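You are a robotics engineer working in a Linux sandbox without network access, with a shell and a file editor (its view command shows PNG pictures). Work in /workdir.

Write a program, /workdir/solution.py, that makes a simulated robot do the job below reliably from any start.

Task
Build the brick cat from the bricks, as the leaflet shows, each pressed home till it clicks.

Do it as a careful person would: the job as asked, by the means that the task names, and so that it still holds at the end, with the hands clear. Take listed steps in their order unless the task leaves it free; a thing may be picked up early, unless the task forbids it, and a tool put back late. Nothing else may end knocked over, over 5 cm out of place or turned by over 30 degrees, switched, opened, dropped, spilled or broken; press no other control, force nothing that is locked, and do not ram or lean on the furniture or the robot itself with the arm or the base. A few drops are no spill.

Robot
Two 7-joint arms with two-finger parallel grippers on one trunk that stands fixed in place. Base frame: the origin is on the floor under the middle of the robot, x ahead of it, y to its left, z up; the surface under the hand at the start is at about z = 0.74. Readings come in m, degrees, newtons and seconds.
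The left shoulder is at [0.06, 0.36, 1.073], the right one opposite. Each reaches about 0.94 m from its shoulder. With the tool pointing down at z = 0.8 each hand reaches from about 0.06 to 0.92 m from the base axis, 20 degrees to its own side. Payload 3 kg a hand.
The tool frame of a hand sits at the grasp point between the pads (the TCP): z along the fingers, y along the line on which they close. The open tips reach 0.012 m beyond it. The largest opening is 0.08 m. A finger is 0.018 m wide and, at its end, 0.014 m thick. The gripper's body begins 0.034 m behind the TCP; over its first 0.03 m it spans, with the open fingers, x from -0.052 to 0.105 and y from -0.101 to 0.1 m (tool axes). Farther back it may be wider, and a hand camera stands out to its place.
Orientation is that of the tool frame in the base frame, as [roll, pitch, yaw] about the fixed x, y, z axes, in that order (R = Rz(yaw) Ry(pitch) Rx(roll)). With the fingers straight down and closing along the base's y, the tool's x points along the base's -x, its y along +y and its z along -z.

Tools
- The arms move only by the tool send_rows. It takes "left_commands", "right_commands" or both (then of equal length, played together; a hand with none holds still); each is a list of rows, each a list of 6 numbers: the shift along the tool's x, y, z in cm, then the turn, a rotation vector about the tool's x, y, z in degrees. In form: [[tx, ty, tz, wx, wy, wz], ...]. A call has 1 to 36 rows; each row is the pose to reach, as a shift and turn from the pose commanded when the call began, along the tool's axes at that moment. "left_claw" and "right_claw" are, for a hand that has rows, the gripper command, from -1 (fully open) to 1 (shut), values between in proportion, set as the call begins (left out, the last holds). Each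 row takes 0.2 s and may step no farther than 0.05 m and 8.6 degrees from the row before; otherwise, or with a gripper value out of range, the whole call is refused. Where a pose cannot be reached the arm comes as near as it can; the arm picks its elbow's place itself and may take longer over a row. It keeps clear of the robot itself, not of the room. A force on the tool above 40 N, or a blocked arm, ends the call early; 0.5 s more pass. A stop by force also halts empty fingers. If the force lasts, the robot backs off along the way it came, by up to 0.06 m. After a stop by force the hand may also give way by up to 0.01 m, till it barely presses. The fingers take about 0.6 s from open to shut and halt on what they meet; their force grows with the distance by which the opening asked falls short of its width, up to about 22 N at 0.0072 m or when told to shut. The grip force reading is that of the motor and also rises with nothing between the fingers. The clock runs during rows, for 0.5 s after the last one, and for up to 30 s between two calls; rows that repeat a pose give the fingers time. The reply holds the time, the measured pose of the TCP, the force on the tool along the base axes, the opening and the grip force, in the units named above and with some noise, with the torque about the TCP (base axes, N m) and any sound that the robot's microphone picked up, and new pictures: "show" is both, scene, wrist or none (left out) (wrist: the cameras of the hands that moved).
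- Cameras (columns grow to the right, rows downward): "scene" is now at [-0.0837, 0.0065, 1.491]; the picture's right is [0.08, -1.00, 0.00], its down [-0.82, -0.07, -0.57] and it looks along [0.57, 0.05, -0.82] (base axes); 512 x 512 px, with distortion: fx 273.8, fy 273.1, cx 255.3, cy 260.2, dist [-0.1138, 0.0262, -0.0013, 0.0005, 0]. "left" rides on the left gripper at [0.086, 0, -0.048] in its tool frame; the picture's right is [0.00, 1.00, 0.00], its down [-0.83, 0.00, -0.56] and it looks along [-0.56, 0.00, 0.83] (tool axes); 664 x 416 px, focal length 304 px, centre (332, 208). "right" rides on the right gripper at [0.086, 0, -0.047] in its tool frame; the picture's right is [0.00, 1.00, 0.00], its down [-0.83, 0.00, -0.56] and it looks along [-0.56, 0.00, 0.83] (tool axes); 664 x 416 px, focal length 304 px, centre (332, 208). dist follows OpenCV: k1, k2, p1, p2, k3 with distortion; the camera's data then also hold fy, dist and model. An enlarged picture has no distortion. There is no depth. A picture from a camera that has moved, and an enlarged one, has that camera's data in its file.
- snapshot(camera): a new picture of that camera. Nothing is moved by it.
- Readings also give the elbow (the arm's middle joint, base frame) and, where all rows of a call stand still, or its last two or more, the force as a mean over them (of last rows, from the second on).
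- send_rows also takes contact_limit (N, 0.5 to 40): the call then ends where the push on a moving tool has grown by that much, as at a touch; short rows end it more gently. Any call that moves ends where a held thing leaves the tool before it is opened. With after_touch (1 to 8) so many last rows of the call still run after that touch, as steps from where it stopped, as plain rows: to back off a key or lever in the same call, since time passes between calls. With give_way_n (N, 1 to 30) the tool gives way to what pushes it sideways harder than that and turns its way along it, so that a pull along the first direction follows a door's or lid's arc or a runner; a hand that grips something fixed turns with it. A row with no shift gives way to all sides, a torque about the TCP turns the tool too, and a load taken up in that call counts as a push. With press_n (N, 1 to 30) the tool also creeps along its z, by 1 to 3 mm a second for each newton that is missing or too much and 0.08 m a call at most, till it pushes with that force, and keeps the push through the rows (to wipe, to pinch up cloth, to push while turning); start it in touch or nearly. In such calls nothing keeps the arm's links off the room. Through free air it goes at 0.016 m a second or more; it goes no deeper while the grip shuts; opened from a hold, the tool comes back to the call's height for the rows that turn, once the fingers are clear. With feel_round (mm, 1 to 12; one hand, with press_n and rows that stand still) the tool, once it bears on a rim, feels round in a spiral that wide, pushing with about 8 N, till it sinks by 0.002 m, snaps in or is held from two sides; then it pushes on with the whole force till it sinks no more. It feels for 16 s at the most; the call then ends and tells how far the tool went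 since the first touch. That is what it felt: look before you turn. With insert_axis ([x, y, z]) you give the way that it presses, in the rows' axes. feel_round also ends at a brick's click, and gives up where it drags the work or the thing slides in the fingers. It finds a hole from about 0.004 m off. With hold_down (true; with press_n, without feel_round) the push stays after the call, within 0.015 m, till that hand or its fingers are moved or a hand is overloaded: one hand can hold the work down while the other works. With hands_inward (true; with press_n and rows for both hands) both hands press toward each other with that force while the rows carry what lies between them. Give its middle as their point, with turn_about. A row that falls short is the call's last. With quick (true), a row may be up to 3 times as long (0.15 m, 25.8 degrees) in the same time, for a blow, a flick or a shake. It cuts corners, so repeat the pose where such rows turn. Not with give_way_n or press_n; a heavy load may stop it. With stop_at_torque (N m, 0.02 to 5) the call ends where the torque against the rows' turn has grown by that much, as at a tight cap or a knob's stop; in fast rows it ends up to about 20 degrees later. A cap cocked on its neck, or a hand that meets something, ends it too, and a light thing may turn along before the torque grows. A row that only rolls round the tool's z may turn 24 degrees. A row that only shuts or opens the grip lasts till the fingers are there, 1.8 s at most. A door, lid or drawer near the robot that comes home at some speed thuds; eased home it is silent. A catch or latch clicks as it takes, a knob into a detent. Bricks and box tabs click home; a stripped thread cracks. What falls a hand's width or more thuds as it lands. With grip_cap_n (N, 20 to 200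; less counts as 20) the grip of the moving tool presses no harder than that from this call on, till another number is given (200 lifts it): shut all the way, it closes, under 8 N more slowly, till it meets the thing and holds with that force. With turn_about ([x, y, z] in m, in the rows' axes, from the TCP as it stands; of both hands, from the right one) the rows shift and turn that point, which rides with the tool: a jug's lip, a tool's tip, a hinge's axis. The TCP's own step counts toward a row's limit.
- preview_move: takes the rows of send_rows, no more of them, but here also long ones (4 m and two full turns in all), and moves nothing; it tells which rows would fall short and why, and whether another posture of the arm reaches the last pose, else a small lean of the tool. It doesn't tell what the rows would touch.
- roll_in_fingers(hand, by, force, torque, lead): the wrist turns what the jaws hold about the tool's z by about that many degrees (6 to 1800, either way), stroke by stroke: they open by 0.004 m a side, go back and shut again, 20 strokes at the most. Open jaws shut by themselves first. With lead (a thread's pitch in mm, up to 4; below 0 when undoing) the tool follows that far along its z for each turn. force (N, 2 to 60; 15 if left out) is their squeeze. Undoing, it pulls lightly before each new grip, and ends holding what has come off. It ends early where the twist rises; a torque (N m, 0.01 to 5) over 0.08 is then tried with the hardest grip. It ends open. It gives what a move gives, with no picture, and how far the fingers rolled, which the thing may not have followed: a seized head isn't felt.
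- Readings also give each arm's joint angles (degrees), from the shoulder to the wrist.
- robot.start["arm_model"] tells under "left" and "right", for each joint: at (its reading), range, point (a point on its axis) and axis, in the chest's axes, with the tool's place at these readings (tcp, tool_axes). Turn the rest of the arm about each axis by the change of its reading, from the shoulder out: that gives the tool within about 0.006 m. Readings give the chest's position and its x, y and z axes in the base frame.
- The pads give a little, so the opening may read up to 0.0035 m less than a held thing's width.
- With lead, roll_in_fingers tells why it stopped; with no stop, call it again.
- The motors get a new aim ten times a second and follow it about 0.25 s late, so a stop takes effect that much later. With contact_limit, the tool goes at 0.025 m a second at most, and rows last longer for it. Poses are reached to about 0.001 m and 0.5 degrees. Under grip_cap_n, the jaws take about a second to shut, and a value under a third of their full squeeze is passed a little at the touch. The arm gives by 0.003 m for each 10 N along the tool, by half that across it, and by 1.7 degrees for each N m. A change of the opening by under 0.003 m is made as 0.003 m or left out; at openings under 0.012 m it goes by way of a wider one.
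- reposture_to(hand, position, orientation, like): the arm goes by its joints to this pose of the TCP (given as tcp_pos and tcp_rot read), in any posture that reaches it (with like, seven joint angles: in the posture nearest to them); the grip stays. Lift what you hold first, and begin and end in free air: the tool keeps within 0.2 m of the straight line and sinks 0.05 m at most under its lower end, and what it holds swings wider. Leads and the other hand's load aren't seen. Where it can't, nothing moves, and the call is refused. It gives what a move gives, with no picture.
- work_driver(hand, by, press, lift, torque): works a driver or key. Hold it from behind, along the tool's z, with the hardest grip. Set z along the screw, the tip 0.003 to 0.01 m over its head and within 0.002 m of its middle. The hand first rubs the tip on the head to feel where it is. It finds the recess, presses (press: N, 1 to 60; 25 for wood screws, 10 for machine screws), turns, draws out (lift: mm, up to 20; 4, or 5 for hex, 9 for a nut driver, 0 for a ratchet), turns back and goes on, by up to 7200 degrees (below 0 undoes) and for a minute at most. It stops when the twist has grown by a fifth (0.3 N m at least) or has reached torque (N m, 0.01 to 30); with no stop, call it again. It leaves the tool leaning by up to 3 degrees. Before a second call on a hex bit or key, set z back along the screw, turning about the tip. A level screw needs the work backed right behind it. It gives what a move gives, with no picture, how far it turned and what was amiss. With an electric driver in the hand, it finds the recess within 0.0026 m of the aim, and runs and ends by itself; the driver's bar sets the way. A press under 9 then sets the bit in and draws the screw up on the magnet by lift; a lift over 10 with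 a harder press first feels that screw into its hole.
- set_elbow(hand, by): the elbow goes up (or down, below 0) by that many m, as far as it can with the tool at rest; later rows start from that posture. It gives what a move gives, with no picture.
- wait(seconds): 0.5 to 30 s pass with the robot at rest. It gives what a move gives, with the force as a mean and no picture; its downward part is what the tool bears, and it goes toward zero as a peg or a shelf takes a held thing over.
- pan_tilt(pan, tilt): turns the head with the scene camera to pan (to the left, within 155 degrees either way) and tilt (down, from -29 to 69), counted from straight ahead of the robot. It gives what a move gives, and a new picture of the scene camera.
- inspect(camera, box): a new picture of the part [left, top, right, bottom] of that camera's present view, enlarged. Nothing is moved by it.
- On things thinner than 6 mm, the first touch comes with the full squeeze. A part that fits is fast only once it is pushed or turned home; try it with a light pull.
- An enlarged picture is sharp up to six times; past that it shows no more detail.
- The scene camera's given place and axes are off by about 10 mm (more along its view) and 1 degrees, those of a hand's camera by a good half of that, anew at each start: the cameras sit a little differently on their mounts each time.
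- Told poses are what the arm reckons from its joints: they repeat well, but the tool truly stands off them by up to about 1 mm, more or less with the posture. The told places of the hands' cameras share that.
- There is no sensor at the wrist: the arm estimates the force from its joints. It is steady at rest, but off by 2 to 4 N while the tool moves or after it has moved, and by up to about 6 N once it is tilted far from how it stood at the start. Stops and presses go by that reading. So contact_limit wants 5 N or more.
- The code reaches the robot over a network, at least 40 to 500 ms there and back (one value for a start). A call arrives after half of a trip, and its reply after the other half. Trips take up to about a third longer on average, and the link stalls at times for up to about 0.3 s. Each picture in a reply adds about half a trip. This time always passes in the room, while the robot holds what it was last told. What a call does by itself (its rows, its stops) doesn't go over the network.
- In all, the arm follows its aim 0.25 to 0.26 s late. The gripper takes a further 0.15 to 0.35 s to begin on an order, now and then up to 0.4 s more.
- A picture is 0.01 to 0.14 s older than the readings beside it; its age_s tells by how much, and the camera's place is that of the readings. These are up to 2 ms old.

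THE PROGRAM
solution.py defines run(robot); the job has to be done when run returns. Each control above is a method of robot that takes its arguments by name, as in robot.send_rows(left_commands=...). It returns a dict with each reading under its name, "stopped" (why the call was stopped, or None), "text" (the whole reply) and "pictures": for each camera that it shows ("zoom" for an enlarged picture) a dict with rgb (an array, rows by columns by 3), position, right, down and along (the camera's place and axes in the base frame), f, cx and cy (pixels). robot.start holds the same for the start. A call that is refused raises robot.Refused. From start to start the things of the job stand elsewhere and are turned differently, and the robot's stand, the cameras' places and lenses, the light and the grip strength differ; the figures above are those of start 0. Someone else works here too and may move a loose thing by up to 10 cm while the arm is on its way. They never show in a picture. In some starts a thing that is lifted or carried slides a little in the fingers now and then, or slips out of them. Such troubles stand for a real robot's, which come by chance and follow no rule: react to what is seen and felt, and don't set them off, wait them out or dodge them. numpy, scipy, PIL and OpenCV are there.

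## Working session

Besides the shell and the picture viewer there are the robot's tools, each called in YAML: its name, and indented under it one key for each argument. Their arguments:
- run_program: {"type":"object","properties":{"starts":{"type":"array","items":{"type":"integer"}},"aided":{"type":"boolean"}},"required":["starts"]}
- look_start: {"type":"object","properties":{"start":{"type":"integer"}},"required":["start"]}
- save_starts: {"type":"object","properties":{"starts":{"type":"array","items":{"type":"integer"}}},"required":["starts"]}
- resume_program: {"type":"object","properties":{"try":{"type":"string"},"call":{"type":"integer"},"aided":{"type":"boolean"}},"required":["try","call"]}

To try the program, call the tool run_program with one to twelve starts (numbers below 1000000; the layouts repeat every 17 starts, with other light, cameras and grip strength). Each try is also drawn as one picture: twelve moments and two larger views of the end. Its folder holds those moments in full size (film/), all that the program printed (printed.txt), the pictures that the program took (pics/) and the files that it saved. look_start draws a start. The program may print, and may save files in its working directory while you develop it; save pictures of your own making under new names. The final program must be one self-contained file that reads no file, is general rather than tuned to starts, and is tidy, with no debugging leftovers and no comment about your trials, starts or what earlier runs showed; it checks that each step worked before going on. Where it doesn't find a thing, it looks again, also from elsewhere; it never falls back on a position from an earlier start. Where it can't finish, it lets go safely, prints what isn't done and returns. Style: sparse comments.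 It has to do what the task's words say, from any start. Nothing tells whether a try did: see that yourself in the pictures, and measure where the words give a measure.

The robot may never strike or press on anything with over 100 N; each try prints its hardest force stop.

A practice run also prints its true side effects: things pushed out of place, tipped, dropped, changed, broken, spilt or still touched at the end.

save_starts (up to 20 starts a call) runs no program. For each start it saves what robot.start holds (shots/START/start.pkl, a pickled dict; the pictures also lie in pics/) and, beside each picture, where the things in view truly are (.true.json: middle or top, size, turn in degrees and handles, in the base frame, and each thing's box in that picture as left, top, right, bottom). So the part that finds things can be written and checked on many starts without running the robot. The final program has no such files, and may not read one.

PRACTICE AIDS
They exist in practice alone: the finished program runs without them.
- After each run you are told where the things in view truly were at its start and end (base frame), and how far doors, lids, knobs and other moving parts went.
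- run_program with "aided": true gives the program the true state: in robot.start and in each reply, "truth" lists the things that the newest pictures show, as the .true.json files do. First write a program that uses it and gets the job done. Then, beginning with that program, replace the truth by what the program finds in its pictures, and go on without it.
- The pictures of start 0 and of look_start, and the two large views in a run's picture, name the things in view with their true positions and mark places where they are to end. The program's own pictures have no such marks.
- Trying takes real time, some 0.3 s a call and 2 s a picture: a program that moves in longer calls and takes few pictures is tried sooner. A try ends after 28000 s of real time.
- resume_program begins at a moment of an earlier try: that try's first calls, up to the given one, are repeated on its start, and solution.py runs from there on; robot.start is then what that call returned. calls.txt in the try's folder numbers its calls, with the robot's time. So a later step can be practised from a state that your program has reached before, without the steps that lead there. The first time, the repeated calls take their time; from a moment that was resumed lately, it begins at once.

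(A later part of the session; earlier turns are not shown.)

View /workdir/runs/030_start421/film.png

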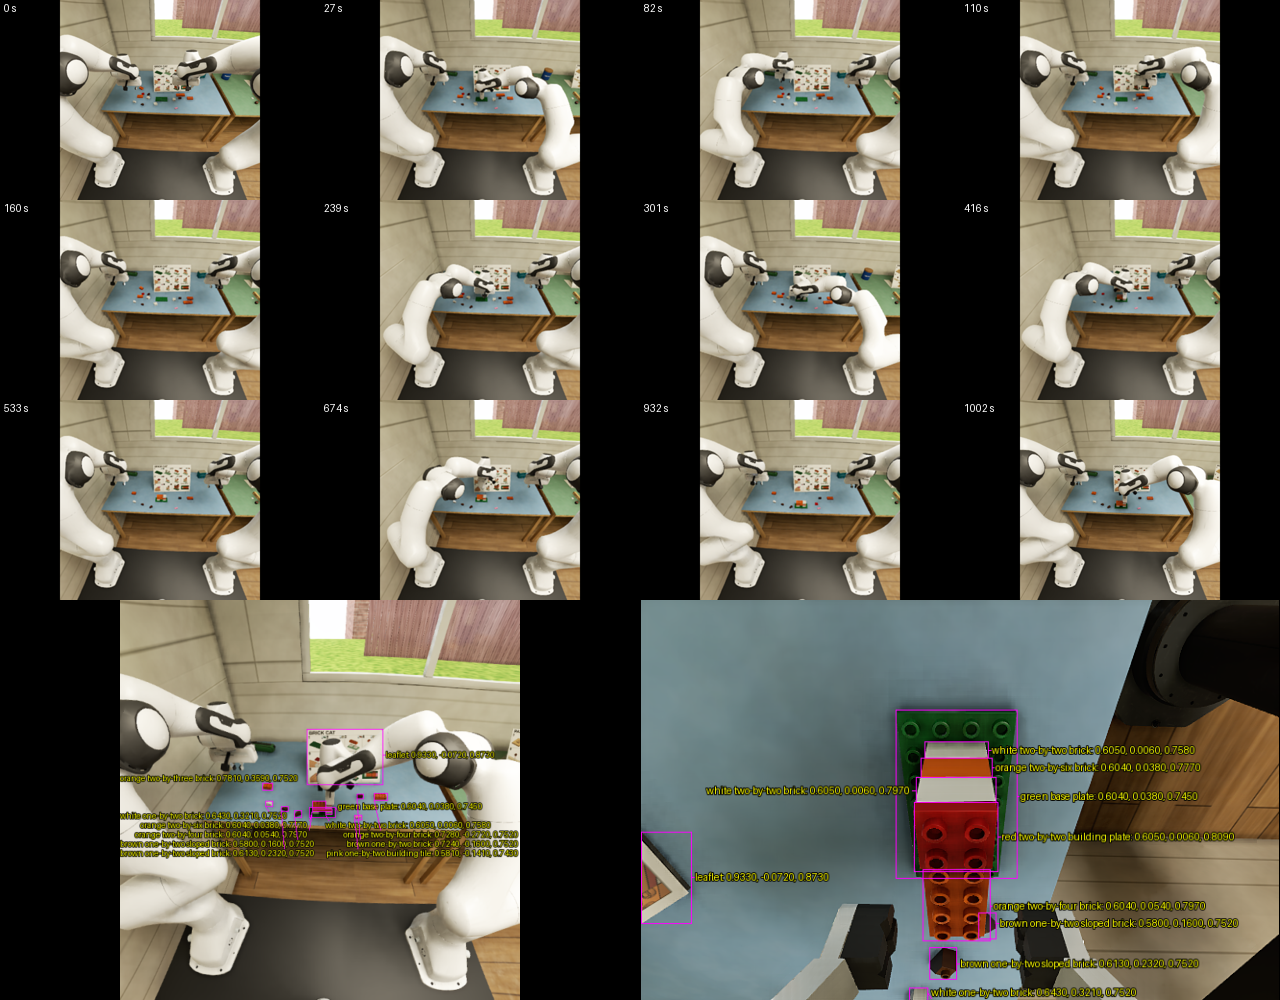

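```bash
cd /workdir && awk '{n=substr($1,2)+0; if(n>=440&&n<=575) print}' runs/029_start421/log.txt | grep "take_stock\|survey\|unwind" | sed 's/ brick//g; s/|[-0-9.]*)/)/g' | cut -c1-420; grep -h "find_fallen.*None" runs/02[79]_start*/log.txt | cut -c1-100 | awk '{print $4,$5,$8,$9,$10,$11}' | head -40
```

```text
[465] survey 112s white 1x2 (642.6,321.1,741.0) 0.91; brown sloped (612.9,233.5,741.0) 0.94; orange 2x4 (727.7,-271.8,741.0) 0.95; brown 1x2 (724.6,-160.7,741.0) 0.89; pink tile (582.1,-112.7,741.0) 0.93; orange 2x3 (781.0,360.2,741.0) 0.00; brown sloped (580.5,140.4,741.0) 0.00; red 2x2 plate (719.8,338.9,751.6) 0.78
[467] take_stock 3s 7 ['orange 2x4']
[564] take_stock 4s 7 ['orange 2x4']
[566] take_stock 4s 7 ['orange 2x4']
[570] take_stock 12s 8 []
[570] survey 417s white 1x2 (643.5,320.5,741.0) 0.91; brown sloped (613.6,232.4,741.0) 0.94; brown 1x2 (724.4,-159.9,741.0) 0.89; pink tile (582.0,-112.7,741.0) 0.93; orange 2x3 (781.1,359.6,741.0) 0.00; brown sloped (580.9,138.9,741.0) 0.00; red 2x2 plate (706.0,294.1,751.5) 0.74; orange 2x4 (728.2,-271.5,741.0) 0.95
[573] take_stock 2s 8 []
orange 2x3 [ 0.5 -0. 0.76]
orange 2x3 [0.53 0.02 0.79] views
white 2x2 [ 0.75 -0.1 0.75]
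white 2x2 [0.74 0.11 0.75] views
white 2x2 [ 0.6 -0.04 0.75]
pink tile 0.7 -0.1 0.75] views
pink tile 0.71 -0.09 0.75] views
pink tile 0.69 -0.15 0.75] views
brown sloped [0.66 0.09 0.75] views
brown sloped [ 0.7 -0.03 0.77]
brown sloped [0.7 0.02 0.79] views
red 2x2 [0.75 0.07 0.75] views
red 2x2 [0.73 0.07 0.77] views
red 2x2 [0.75 0.07 0.75] views
orange 2x4 [0.51 0.16 0.75] views
orange 2x4 [0.54 0.2 0.78] views
orange 2x4 [0.59 0.15 0.76] views
orange 2x4 [ 0.51 -0.02 0.76]
```

```bash
cd /workdir && ls && wc -l src/*.py && cat mk.sh cont.sh && cat exp/full.py
```

```text
colstat.py
cont.sh
dev.py
ed.py
exp
fake.py
leaflets.json
lg.sh
lib.py
mk.sh
mosaic.py
pics
ps.py
runs
sheet.py
shots
solution.py
src
start0
t1.py
t10.py
t11.py
t12.py
t13.py
t14.py
t15.py
t16.py
t17.py
t18.py
t19.py
t2.py
t20.py
t21.py
t22.py
t23.py
t24.py
t25.py
t26.py
t27.py
t28.py
t29.py
t3.py
t4.py
t5.py
t6.py
t7.py
t8.py
t9.py
tab.py
tp.py
   79 src/a_head.py
  187 src/b_parts.py
  165 src/c_view.py
  370 src/d_find.py
  150 src/e_arm.py
  241 src/f_plan.py
  204 src/g_table.py
  473 src/h_build.py
 1869 total
cd /workdir; cat src/*.py exp/tail.py exp/watch.py exp/${1:-full}.py ${2:+exp/$2.py} > solution.py
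# cont.sh RUN STEPS CALLS [python]
cd /workdir; sh mk.sh cont; printf "RUN, STEPS, CALLS = '$1', $2, $3\n$4\n" >> solution.py
real_run = run
def run(robot):
    def job(p):
        if 'WATCHED' not in globals(): globals()['WATCHED'] = 1; watch_all(p)
        p.limit = 850
        real_run(p)
    harness(robot, job)
```

```bash
cd /workdir && cat src/a_head.py src/b_parts.py src/c_view.py
```

```text
"""Builds the brick cat of the leaflet with two arms and their hand cameras."""
import contextlib
import functools
import itertools
from dataclasses import dataclass

import cv2
import numpy as np
from scipy.ndimage import gaussian_filter
from scipy.optimize import least_squares
from scipy.spatial import ConvexHull
from scipy.spatial.transform import Rotation

MM = 1e-3
UP = np.array([0.0, 0.0, 1.0])
SIDE = {"left": 1, "right": -1}


# ---------------------------------------------------------------- frames

def rotation(vector):
    """Rotation matrix of a rotation vector in degrees."""
    return cv2.Rodrigues(np.radians(np.asarray(vector, float)))[0]


def turn_of(matrix):
    return Rotation.from_matrix(matrix[:3, :3]).as_rotvec(degrees=True)


def frame(place=(0, 0, 0), axes=np.eye(3)):
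    out = np.eye(4)
    out[:3, :3], out[:3, 3] = axes, place
    return out


def flat(x, y, z, yaw=0.0):
    return frame((x, y, z), rotation((0, 0, yaw)))


def nudge(step):
    """Frame of a shift in mm and a turn in degrees."""
    return frame(np.asarray(step[:3]) * MM, rotation(step[3:]))


def inverse(pose):
    return frame(-pose[:3, :3].T @ pose[:3, 3], pose[:3, :3].T)


def apply(pose, points):
    return np.asarray(points) @ pose[:3, :3].T + pose[:3, 3]


def shifted(pose, by):
    return frame(pose[:3, 3] + by, pose[:3, :3])


def raised(pose, height):
    return shifted(pose, height * UP)


def backed(tool, distance):
    return tool @ frame((0, 0, -distance))


def yaw_of(pose):
    return float(np.degrees(np.arctan2(pose[1, 0], pose[0, 0])))


def wrap(angle, period=360.0):
    return (angle + period / 2) % period - period / 2


def norm(vector):
    return float(np.linalg.norm(vector))


def tool_axes(heading, lean=0.0):
    """Fingers down, the camera looking toward the heading; a lean swings the tips that way."""
    return rotation((0, 0, heading)) @ rotation((0, -lean, 0)) @ np.diag([-1.0, 1.0, -1.0])


# ---------------------------------------------------------------- parts and leaflet

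PITCH, BRICK, PLATE = 16 * MM, 19.2 * MM, 6.4 * MM
PLAY = 0.25 * MM
STUD_HEIGHT, STUD_RADIUS, STUD_BORE = 4.2 * MM, 4.6 * MM, 2.9 * MM
SLOPE_LIP, WALL = 7 * MM, 3 * MM
TUBE_RADII, PIN_RADII = (6.6 * MM, 4.6 * MM), (3.2 * MM,)


class Solid:
    """A convex body, given by its corners."""

    def __init__(self, corners):
        self.corners = np.array(corners, float)
        planes = ConvexHull(self.corners).equations
        self.planes = planes[np.unique(planes.round(5) + 0.0, axis=0, return_index=True)[1]]

    def distance(self, points):
        """At most the distance of each point from the body; below zero inside it."""
        return (points @ self.planes[:, :3].T + self.planes[:, 3]).max(axis=-1)

    def hides(self, points, eye, margin=-0.2 * MM):
        height = points @ self.planes[:, :3].T + self.planes[:, 3] - margin
        rate = (eye - points) @ self.planes[:, :3].T
        crossing = -height / np.where(np.abs(rate) < 1e-12, 1e-12, rate)
        enter = np.where(rate < -1e-12, crossing, 0).max(axis=1)
        leave = np.where(rate >= -1e-12, crossing, 1).min(axis=1)
        return enter < leave

    def edges(self):
        on = np.abs(self.corners @ self.planes[:, :3].T + self.planes[:, 3]) < 1e-6
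        return [(self.corners[i], self.corners[j])
                for i, j in itertools.combinations(range(len(on)), 2) if (on[i] & on[j]).sum() >= 2]


def box(xs, ys, zs):
    return Solid(list(itertools.product(xs, ys, zs)))


def cells(length, width):
    return np.array(list(itertools.product(*(np.arange(count) - (count - 1) / 2 for count in (length, width)))))


def outline(edges, centres=(), z=0.0, radii=(), spacing=1.6 * MM):
    """Points on straight edges and on level circles, with the edges' directions."""
    points, ways = [], []
    for a, b in edges:
        count = max(2, round(norm(b - a) / spacing))
        points.append(a + np.outer((np.arange(count) + 0.5) / count, b - a))
        ways.append(np.tile((b - a) / norm(b - a), (count, 1)))
    angle = (np.arange(15) + 0.5) * 2 * np.pi / 15
    out = np.c_[np.cos(angle), np.sin(angle), 0 * angle]
    for radius, centre in itertools.product(radii, centres):
        points.append(np.r_[centre, z] + radius * out)
        ways.append(np.cross(UP, out))
    return np.vstack(points), np.vstack(ways)


class Shape:
    """A kind of part. Its frame lies in the middle of its underside, x along its length."""

    def __init__(self, name, colour, length, width, height, studs=True, sloped=False):
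        self.name, self.colour, self.height, self.sloped = name, colour, height, sloped
        self.mould = (length, width, height, sloped)
        self.size = np.array([length * PITCH - 2 * PLAY, width * PITCH - 2 * PLAY, height])
        self.period = 360 if sloped else 90 if length == width else 180
        x, y = self.size[:2] / 2
        top = [(-x, height), (0, height), (x, SLOPE_LIP)] if sloped else [(-x, height), (x, height)]
        self.solid = Solid([(a, b, c) for a, c in top + [(-x, 0), (x, 0)] for b in (-y, y)])
        self.studs = PITCH * cells(length, width)[:0 if not studs else 1 if sloped else None]
        self.top = height + STUD_HEIGHT * studs
        self.hull = Solid(np.vstack([self.solid.corners] + [
            box(a + STUD_RADIUS * np.array([-1, 1]), b + STUD_RADIUS * np.array([-1, 1]), [height, self.top]).corners
            for a, b in self.studs]))
        self.points, self.ways = outline(self.solid.edges(), self.studs, self.top, (STUD_RADIUS, STUD_BORE))
        rim = [np.array([i * (x - WALL), j * (y - WALL), 0]) for i, j in ((1, 1), (-1, 1), (-1, -1), (1, -1), (1, 1))]
        tubes = PITCH * cells(length - 1, max(width - 1, 1))
        self.underside = outline(itertools.pairwise(rim), tubes, 0, TUBE_RADII if width > 1 else PIN_RADII)
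        self.middle = np.array([0, 0, self.top / 2])
        self.skin = np.vstack([self.solid.corners, self.points[::2]])
        grid = itertools.product(*(np.arange(-a + 4 * MM, a, 7.8 * MM) for a in (x, y)), (3 * MM, height - 3 * MM))
        self.inner = np.array([point for point in grid if self.solid.distance(np.array(point)) < -2 * MM])

    def edges_for(self, eye):
        """Edge points and their directions, with the underside and the studs' profiles where the eye sees them."""
        edges = [(self.points, self.ways)] + [self.underside] * bool(eye[2] < 0)
        if abs(eye[2]) < 0.4 * norm(eye[:2]) and len(self.studs):
            near = (STUD_RADIUS + 0.35 * MM) * np.r_[eye[:2], 0] / norm(eye[:2])
            side, rise = np.cross(UP, near), STUD_HEIGHT * UP
            lines = [(side, side + rise), (-side, rise - side), (near + rise - 0.6 * side, near + rise + 0.6 * side)]
            edges.append(outline((np.r_[stud, self.height] + line for stud in self.studs for line in lines)))
        return map(np.vstack, zip(*edges))

    def hides(self, points, eye):
        hidden = self.solid.hides(points, eye)
        if len(self.studs):
            ray = eye - points
            rise = np.where(np.abs(ray[:, 2]) < 1e-9, 1e-9, ray[:, 2])
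            ends = (np.array([[self.height], [self.top - 0.1 * MM]]) - points[:, 2]) / rise
            first, last = np.clip(np.sort(ends, axis=0), 0, 1)[:, :, None]
            offset = self.studs - points[:, None, :2]
            level = ray[:, None, :2]
            nearest = np.clip((offset * level).sum(2) / ((level ** 2).sum(2) + 1e-12), first, last)
            miss = np.linalg.norm(offset - nearest[:, :, None] * level, axis=2)
            hidden |= ((miss < STUD_RADIUS + 0.3 * MM) & (last > first)).any(axis=1)
        return hidden


BASE = Shape("green base plate", "green", 8, 4, PLATE)
WHITE_2X2 = Shape("white 2x2 brick", "white", 2, 2, BRICK)
WHITE_1X2 = Shape("white 1x2 brick", "white", 2, 1, BRICK)
ORANGE_2X6 = Shape("orange 2x6 brick", "orange", 6, 2, BRICK)
ORANGE_2X4 = Shape("orange 2x4 brick", "orange", 4, 2, BRICK)
ORANGE_2X3 = Shape("orange 2x3 brick", "orange", 3, 2, BRICK)
RED_PLATE = Shape("red 2x2 plate", "red", 2, 2, PLATE)
BROWN_1X2 = Shape("brown 1x2 brick", "brown", 2, 1, BRICK)
BROWN_SLOPE = Shape("brown sloped brick", "brown", 2, 1, BRICK, sloped=True)
PINK_TILE = Shape("pink tile", "pink", 2, 1, PLATE, studs=False)

LOOSE_SHAPES = [WHITE_2X2, WHITE_1X2, ORANGE_2X6, ORANGE_2X4, ORANGE_2X3, RED_PLATE, BROWN_1X2, BROWN_SLOPE, PINK_TILE]
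TWINS = {False: WHITE_1X2, True: BROWN_1X2}

# The leaflet's steps: studs toward the nose and sideways from the plate's middle, height in plates, turn.
CAT = [(shape, flat(ahead * PITCH, aside * PITCH, level * PLATE, turn)) for shape, ahead, aside, level, turn in (
    (WHITE_2X2, 2, 0, 1, 0), (WHITE_2X2, -2, 0, 1, 0),
    (ORANGE_2X6, 0, 0, 4, 0),
    (ORANGE_2X4, -1, 0, 7, 0), (WHITE_2X2, 2, 0, 7, 0),
    (RED_PLATE, 2, 0, 10, 0),
    (BROWN_1X2, -2.5, 0, 10, 90),
    (ORANGE_2X3, 2.5, 0, 11, 0), (WHITE_1X2, -2.5, 0, 13, 90),
    (ORANGE_2X4, 2, 0, 14, 90),
    (PINK_TILE, 3.5, 0, 14, 90),
    (BROWN_SLOPE, 2, 1.5, 17, 0), (BROWN_SLOPE, 2, -1.5, 17, 0))]

LEAFLET_WIDTH, LEAFLET_DEPTH, LEAFLET_HEIGHT = 0.42, 0.193, 0.265


class Leaflet:
    """The folded card. Its printed face leans back from y = 0 and shows a grid of pictures."""

    def __init__(self):
        half, ridge = LEAFLET_WIDTH / 2, np.array([0, LEAFLET_DEPTH / 2, LEAFLET_HEIGHT])
        self.hull = Solid([(x, y, z) for x in (-half, half) for _, y, z in (0 * ridge, ridge, (0, LEAFLET_DEPTH, 0))])
        self.hides = self.hull.hides

        def at(across, up):
            return np.array([across * half, 0, 0]) + up * ridge
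        lines = [(at(a, 0), at(a, 1)) for a in (-1, 1)] + [(at(-1, u), at(1, u)) for u in (0, 1)]
        lines += [(at(a, 0.03), at(a, 0.89)) for a in (-0.48, 0, 0.48)]
        lines += [(at(-0.96, u), at(0.96, u)) for u in (0.03, 0.325, 0.61, 0.895)]
        self.points, self.ways = outline(lines, spacing=6 * MM)
        self.skin = np.array([at(a, u) for a in np.linspace(-1, 1, 61) for u in np.linspace(0, 1, 41)])
        self.skin[:, 1] -= 5 * MM
        self.inner, self.colour = self.hull.corners, None

    def edges_for(self, _eye):
        return self.points, self.ways


LEAFLET = Leaflet()

TIP = 12 * MM


HAND = [Solid([(x * side, y, z) for side in (-1, 1) for y in (-0.102, 0.102) for x, z in ((0.025, -0.034), (0.033, -0.1))]),
        box((-0.052, 0), (-0.02, 0.02), (-0.1, -0.036)),
        box((0, 0.105), (-0.024, 0.024), (-0.1, -0.034)),
        box((-0.07, 0.07), (-0.102, 0.102), (-0.3, -0.1))]


@functools.cache
def _finger_solids(opening, grow):
    solids = []
    for side in (-1, 1):
        def level(z, half, inner, outer):
            return [(x * (half + grow) * MM, side * (opening / 2 + y) * MM, z * MM)
                    for x in (-1, 1) for y in (inner, outer + grow)]
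        solids.append(Solid(level(TIP / MM + grow, 9, 0, 14) + level(-7, 9, 0, 17)))
        solids.append(Solid(level(-6, 9.5, 4, 18) + level(-34, 11, 6, 30)))
    return solids


def finger_solids(opening, grow=0.0):
    """Pads and shanks of both fingers in the tool frame, grown on all but their gripping side."""
    return _finger_solids(round(opening / MM), grow / MM)


# ---------------------------------------------------------------- pictures and model fitting

def told_camera(picture):
    axes = np.c_[picture["right"], picture["down"], picture["along"]]
    return frame(picture["position"], Rotation.from_matrix(axes).as_matrix())


class View:
    """One picture of a hand's camera, with the pose of that hand and the fingers that stand in view."""

    def __init__(self, picture, tool, mount, opening):
        self.tool, self.camera = tool, tool @ mount
        self.fingers = [(solid, tool) for solid in finger_solids(opening, 1.5 * MM)]
        self.focal, self.centre = picture["f"], np.array([picture["cx"], picture["cy"]]) - 0.5
        self.rgb = np.asarray(picture["rgb"], np.float32)
        self.size = np.array(self.rgb.shape[1::-1])
        self.smooth = cv2.GaussianBlur(self.rgb, (0, 0), 0.7)
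        self._edge_maps = {}

    def colours(self):
        return colour_masks(self)

    def pixels(self, local):
        """Pixels of points given in the camera's own frame."""
        return local[..., :2] / np.maximum(local[..., 2:], 5 * MM) * self.focal + self.centre

    def project(self, points):
        return self.pixels(apply(inverse(self.camera), points))

    def inside(self, pixels, border=3):
        return ((pixels >= border) & (pixels < self.size - border)).all(axis=-1)

    def hidden(self, points, blockers):
        hidden = np.zeros(len(points), bool)
        for shape, at in itertools.chain(blockers, self.fingers):
            back = inverse(at)
            hidden[~hidden] = shape.hides(apply(back, points[~hidden]), apply(back, self.camera[:3, 3]))
        return hidden

    def on_level(self, pixels, z):
        rays = np.c_[(np.atleast_2d(pixels) - self.centre) / self.focal, np.ones(len(np.atleast_2d(pixels)))]
        rays = rays @ self.camera[:3, :3].T
        return self.camera[:3, 3] + rays * (z - self.camera[2, 3]) / np.minimum(rays[:, 2:], -1e-3)

    def normals(self, local, ways):
        run = self.pixels(local + 0.1 * MM * ways) - self.pixels(local)
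        run /= np.linalg.norm(run, axis=-1, keepdims=True) + 1e-12
        return np.stack([-run[..., 1], run[..., 0]], axis=-1)

    def edge_map(self, spread):
        """Edge strength, levelled against the local contrast, with twice the edge's angle as its phase."""
        spread = round(2 ** (round(2 * np.log2(max(spread, 0.5))) / 2), 2)
        if spread not in self._edge_maps:
            image = cv2.GaussianBlur(self.smooth, (0, 0), max(0.3, 0.3 * spread))
            gx, gy = (cv2.Scharr(image, cv2.CV_32F, *order) / 32 for order in ((1, 0), (0, 1)))
            power = (gx * gx + gy * gy).sum(axis=2)
            level = 0.5 * power + cv2.GaussianBlur(power, (0, 0), 2 + spread) + 2.5 * np.median(power) + 0.5
            parts = np.dstack([(gx * gx - gy * gy).sum(axis=2) / level, 2 * (gx * gy).sum(axis=2) / level])
            parts = cv2.GaussianBlur(parts, (0, 0), 0.6 * spread)
            parts[[0, -1]] = parts[:, [0, -1]] = 0
            self._edge_maps[spread] = parts[..., 0] + 1j * parts[..., 1]
        return self._edge_maps[spread]

    def support(self, local, normals, spread):
        """How well the picture's edges bear out each model point, from about -1 to 1."""
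        at = np.clip(np.rint(self.pixels(local)), 0, self.size - 1).astype(int)
        phase = (normals[..., 0] - 1j * normals[..., 1]) ** 2
        return (self.edge_map(spread)[at[..., 1], at[..., 0]] * phase).real

    def find_edges(self, pixels, normals, reach):
        """The offset along each normal to the likeliest edge, and how distinct that edge is."""
        steps = np.arange(-np.ceil(2.5 * reach) - 2, np.ceil(2.5 * reach) + 2.1, 0.5, dtype=np.float32)
        profile = 0
        for aside in (-1.2, 0, 1.2):
            at = (pixels + aside * normals[:, ::-1] * (1, -1))[:, None] + steps[:, None] * normals[:, None]
            profile = profile + cv2.remap(self.smooth, at.astype(np.float32), None, cv2.INTER_LINEAR,
                                          borderMode=cv2.BORDER_REPLICATE) / 3
        slope = np.linalg.norm(profile[:, 2:] - profile[:, :-2], axis=2)
        mid, before, after, steps = slope[:, 1:-1], slope[:, :-2], slope[:, 2:], steps[2:-2]
        strength = mid / (mid + 0.5 * mid.max(axis=1, keepdims=True) + 4)
        merit = strength * np.exp(-0.5 * (steps / reach) ** 2) * ((mid >= before) & (mid > after))
        best = (np.arange(len(mid)), merit.argmax(axis=1))
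        bend = np.minimum(before[best] - 2 * mid[best] + after[best], -1e-6)
        offset = steps[best[1]] + 0.5 * np.clip(0.5 * (before[best] - after[best]) / bend, -0.5, 0.5)
        return offset, (merit[best] > 0) * mid[best] ** 2 / (mid[best] ** 2 + 36)


class Sighting:
    """The edges of a body that one picture should show. Bodies are lists of (shape, pose)."""

    def __init__(self, view, body, pose, blockers=()):
        self.view = view
        eye = view.camera[:3, 3]
        edges = [(at, *shape.edges_for(apply(inverse(pose @ at), eye))) for shape, at in body]
        points = np.vstack([apply(at, points) for at, points, _ in edges])
        ways = np.vstack([ways @ at[:3, :3].T for at, _, ways in edges])
        world = apply(pose, points)
        seen = view.inside(view.project(world))
        seen[seen] = ~view.hidden(world[seen], [(shape, pose @ at) for shape, at in body] + list(blockers))
        self.points, self.ways = points[seen], ways[seen]
        self.scale = view.focal * MM / max(norm(world[seen].mean(axis=0) - eye), 0.02) if seen.any() else 1.0

    def scores(self, poses, spread, most=None):
        """Mean edge support for each of many poses of the body in the base frame; spread in mm."""
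        if not len(self.points):
            return np.zeros(len(poses))
        pick = np.linspace(0, len(self.points) - 1, min(most or len(self.points), len(self.points))).astype(int)
        points, ways = self.points[pick].astype(np.float32), self.ways[pick].astype(np.float32)
        poses = (inverse(self.view.camera) @ np.asarray(poses)).astype(np.float32)
        out = []
        for chunk in np.array_split(poses, len(poses) // 500 + 1):
            axes = chunk[:, :3, :3].transpose(0, 2, 1)
            local = points @ axes + chunk[:, None, :3, 3]
            normals = self.view.normals(local, ways @ axes)
            out.append(self.view.support(local, normals, spread * self.scale).mean(axis=1))
        return np.concatenate(out)

    def score(self, pose):
        return float(self.scores([pose], 0.25)[0])


def fit(sightings, placer, sigmas, reaches=(0.9, 0.6, 0.4, 0.3, 0.2, 0.2)):
    """Moves models onto the pictures' edges.

    placer(x) gives each sighting's body in its camera's frame, sigmas how far each x may stray
    from zero, and reaches how far (mm) each round searches. Returns x and its standard errors.
    """
    sigmas = np.asarray(sigmas, float)
    x, normal = np.zeros(len(sigmas)), np.diag(sigmas ** -2.0)
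    for reach in reaches:
        poses = placer(x)
        varied = [placer(x + 0.01 * unit) for unit in np.eye(len(x))]
        normal, pull = np.diag(sigmas ** -2.0), -x / sigmas ** 2
        for i, sight in enumerate(sightings):
            if len(sight.points) < 5:
                continue
            view, local = sight.view, apply(poses[i], sight.points)
            pixels, normals = view.pixels(local), view.normals(local, sight.ways @ poses[i][:3, :3].T)
            within = max(reach * sight.scale, 0.8)
            offset, weight = view.find_edges(pixels, normals, within)
            weight = weight * view.inside(pixels) / (1 + (offset / within) ** 2) ** 2
            weight /= 1.0 + (0.3 * sight.scale) ** 2
            rates = np.stack([((view.pixels(apply(other[i], sight.points)) - pixels) * normals).sum(axis=1)
                              for other in varied], axis=1) / 0.01
            normal += rates.T @ (rates * weight[:, None])
            pull += rates.T @ (offset * weight)
        x += np.linalg.solve(normal, pull)
    return x, np.sqrt(np.diag(np.linalg.inv(normal)))


def spread_of(*ranges):
    """All combinations of the values from -limit to limit, for each (limit, step)."""
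    axes = [np.arange(-round(limit / step), round(limit / step) + 1.0) * step for limit, step in ranges]
    return np.stack(np.meshgrid(*axes, indexing="ij"), axis=-1).reshape(-1, len(axes))


def slid(pose, moves):
    """The pose slid by each row of (x mm, y mm, z mm, yaw) along the base axes."""
    out = np.tile(pose, (len(moves), 1, 1))
    out[:, :3, :3] = Rotation.from_euler("z", moves[:, 3:], degrees=True).as_matrix() @ pose[:3, :3]
    out[:, :3, 3] += moves[:, :3] * MM
    return out
```

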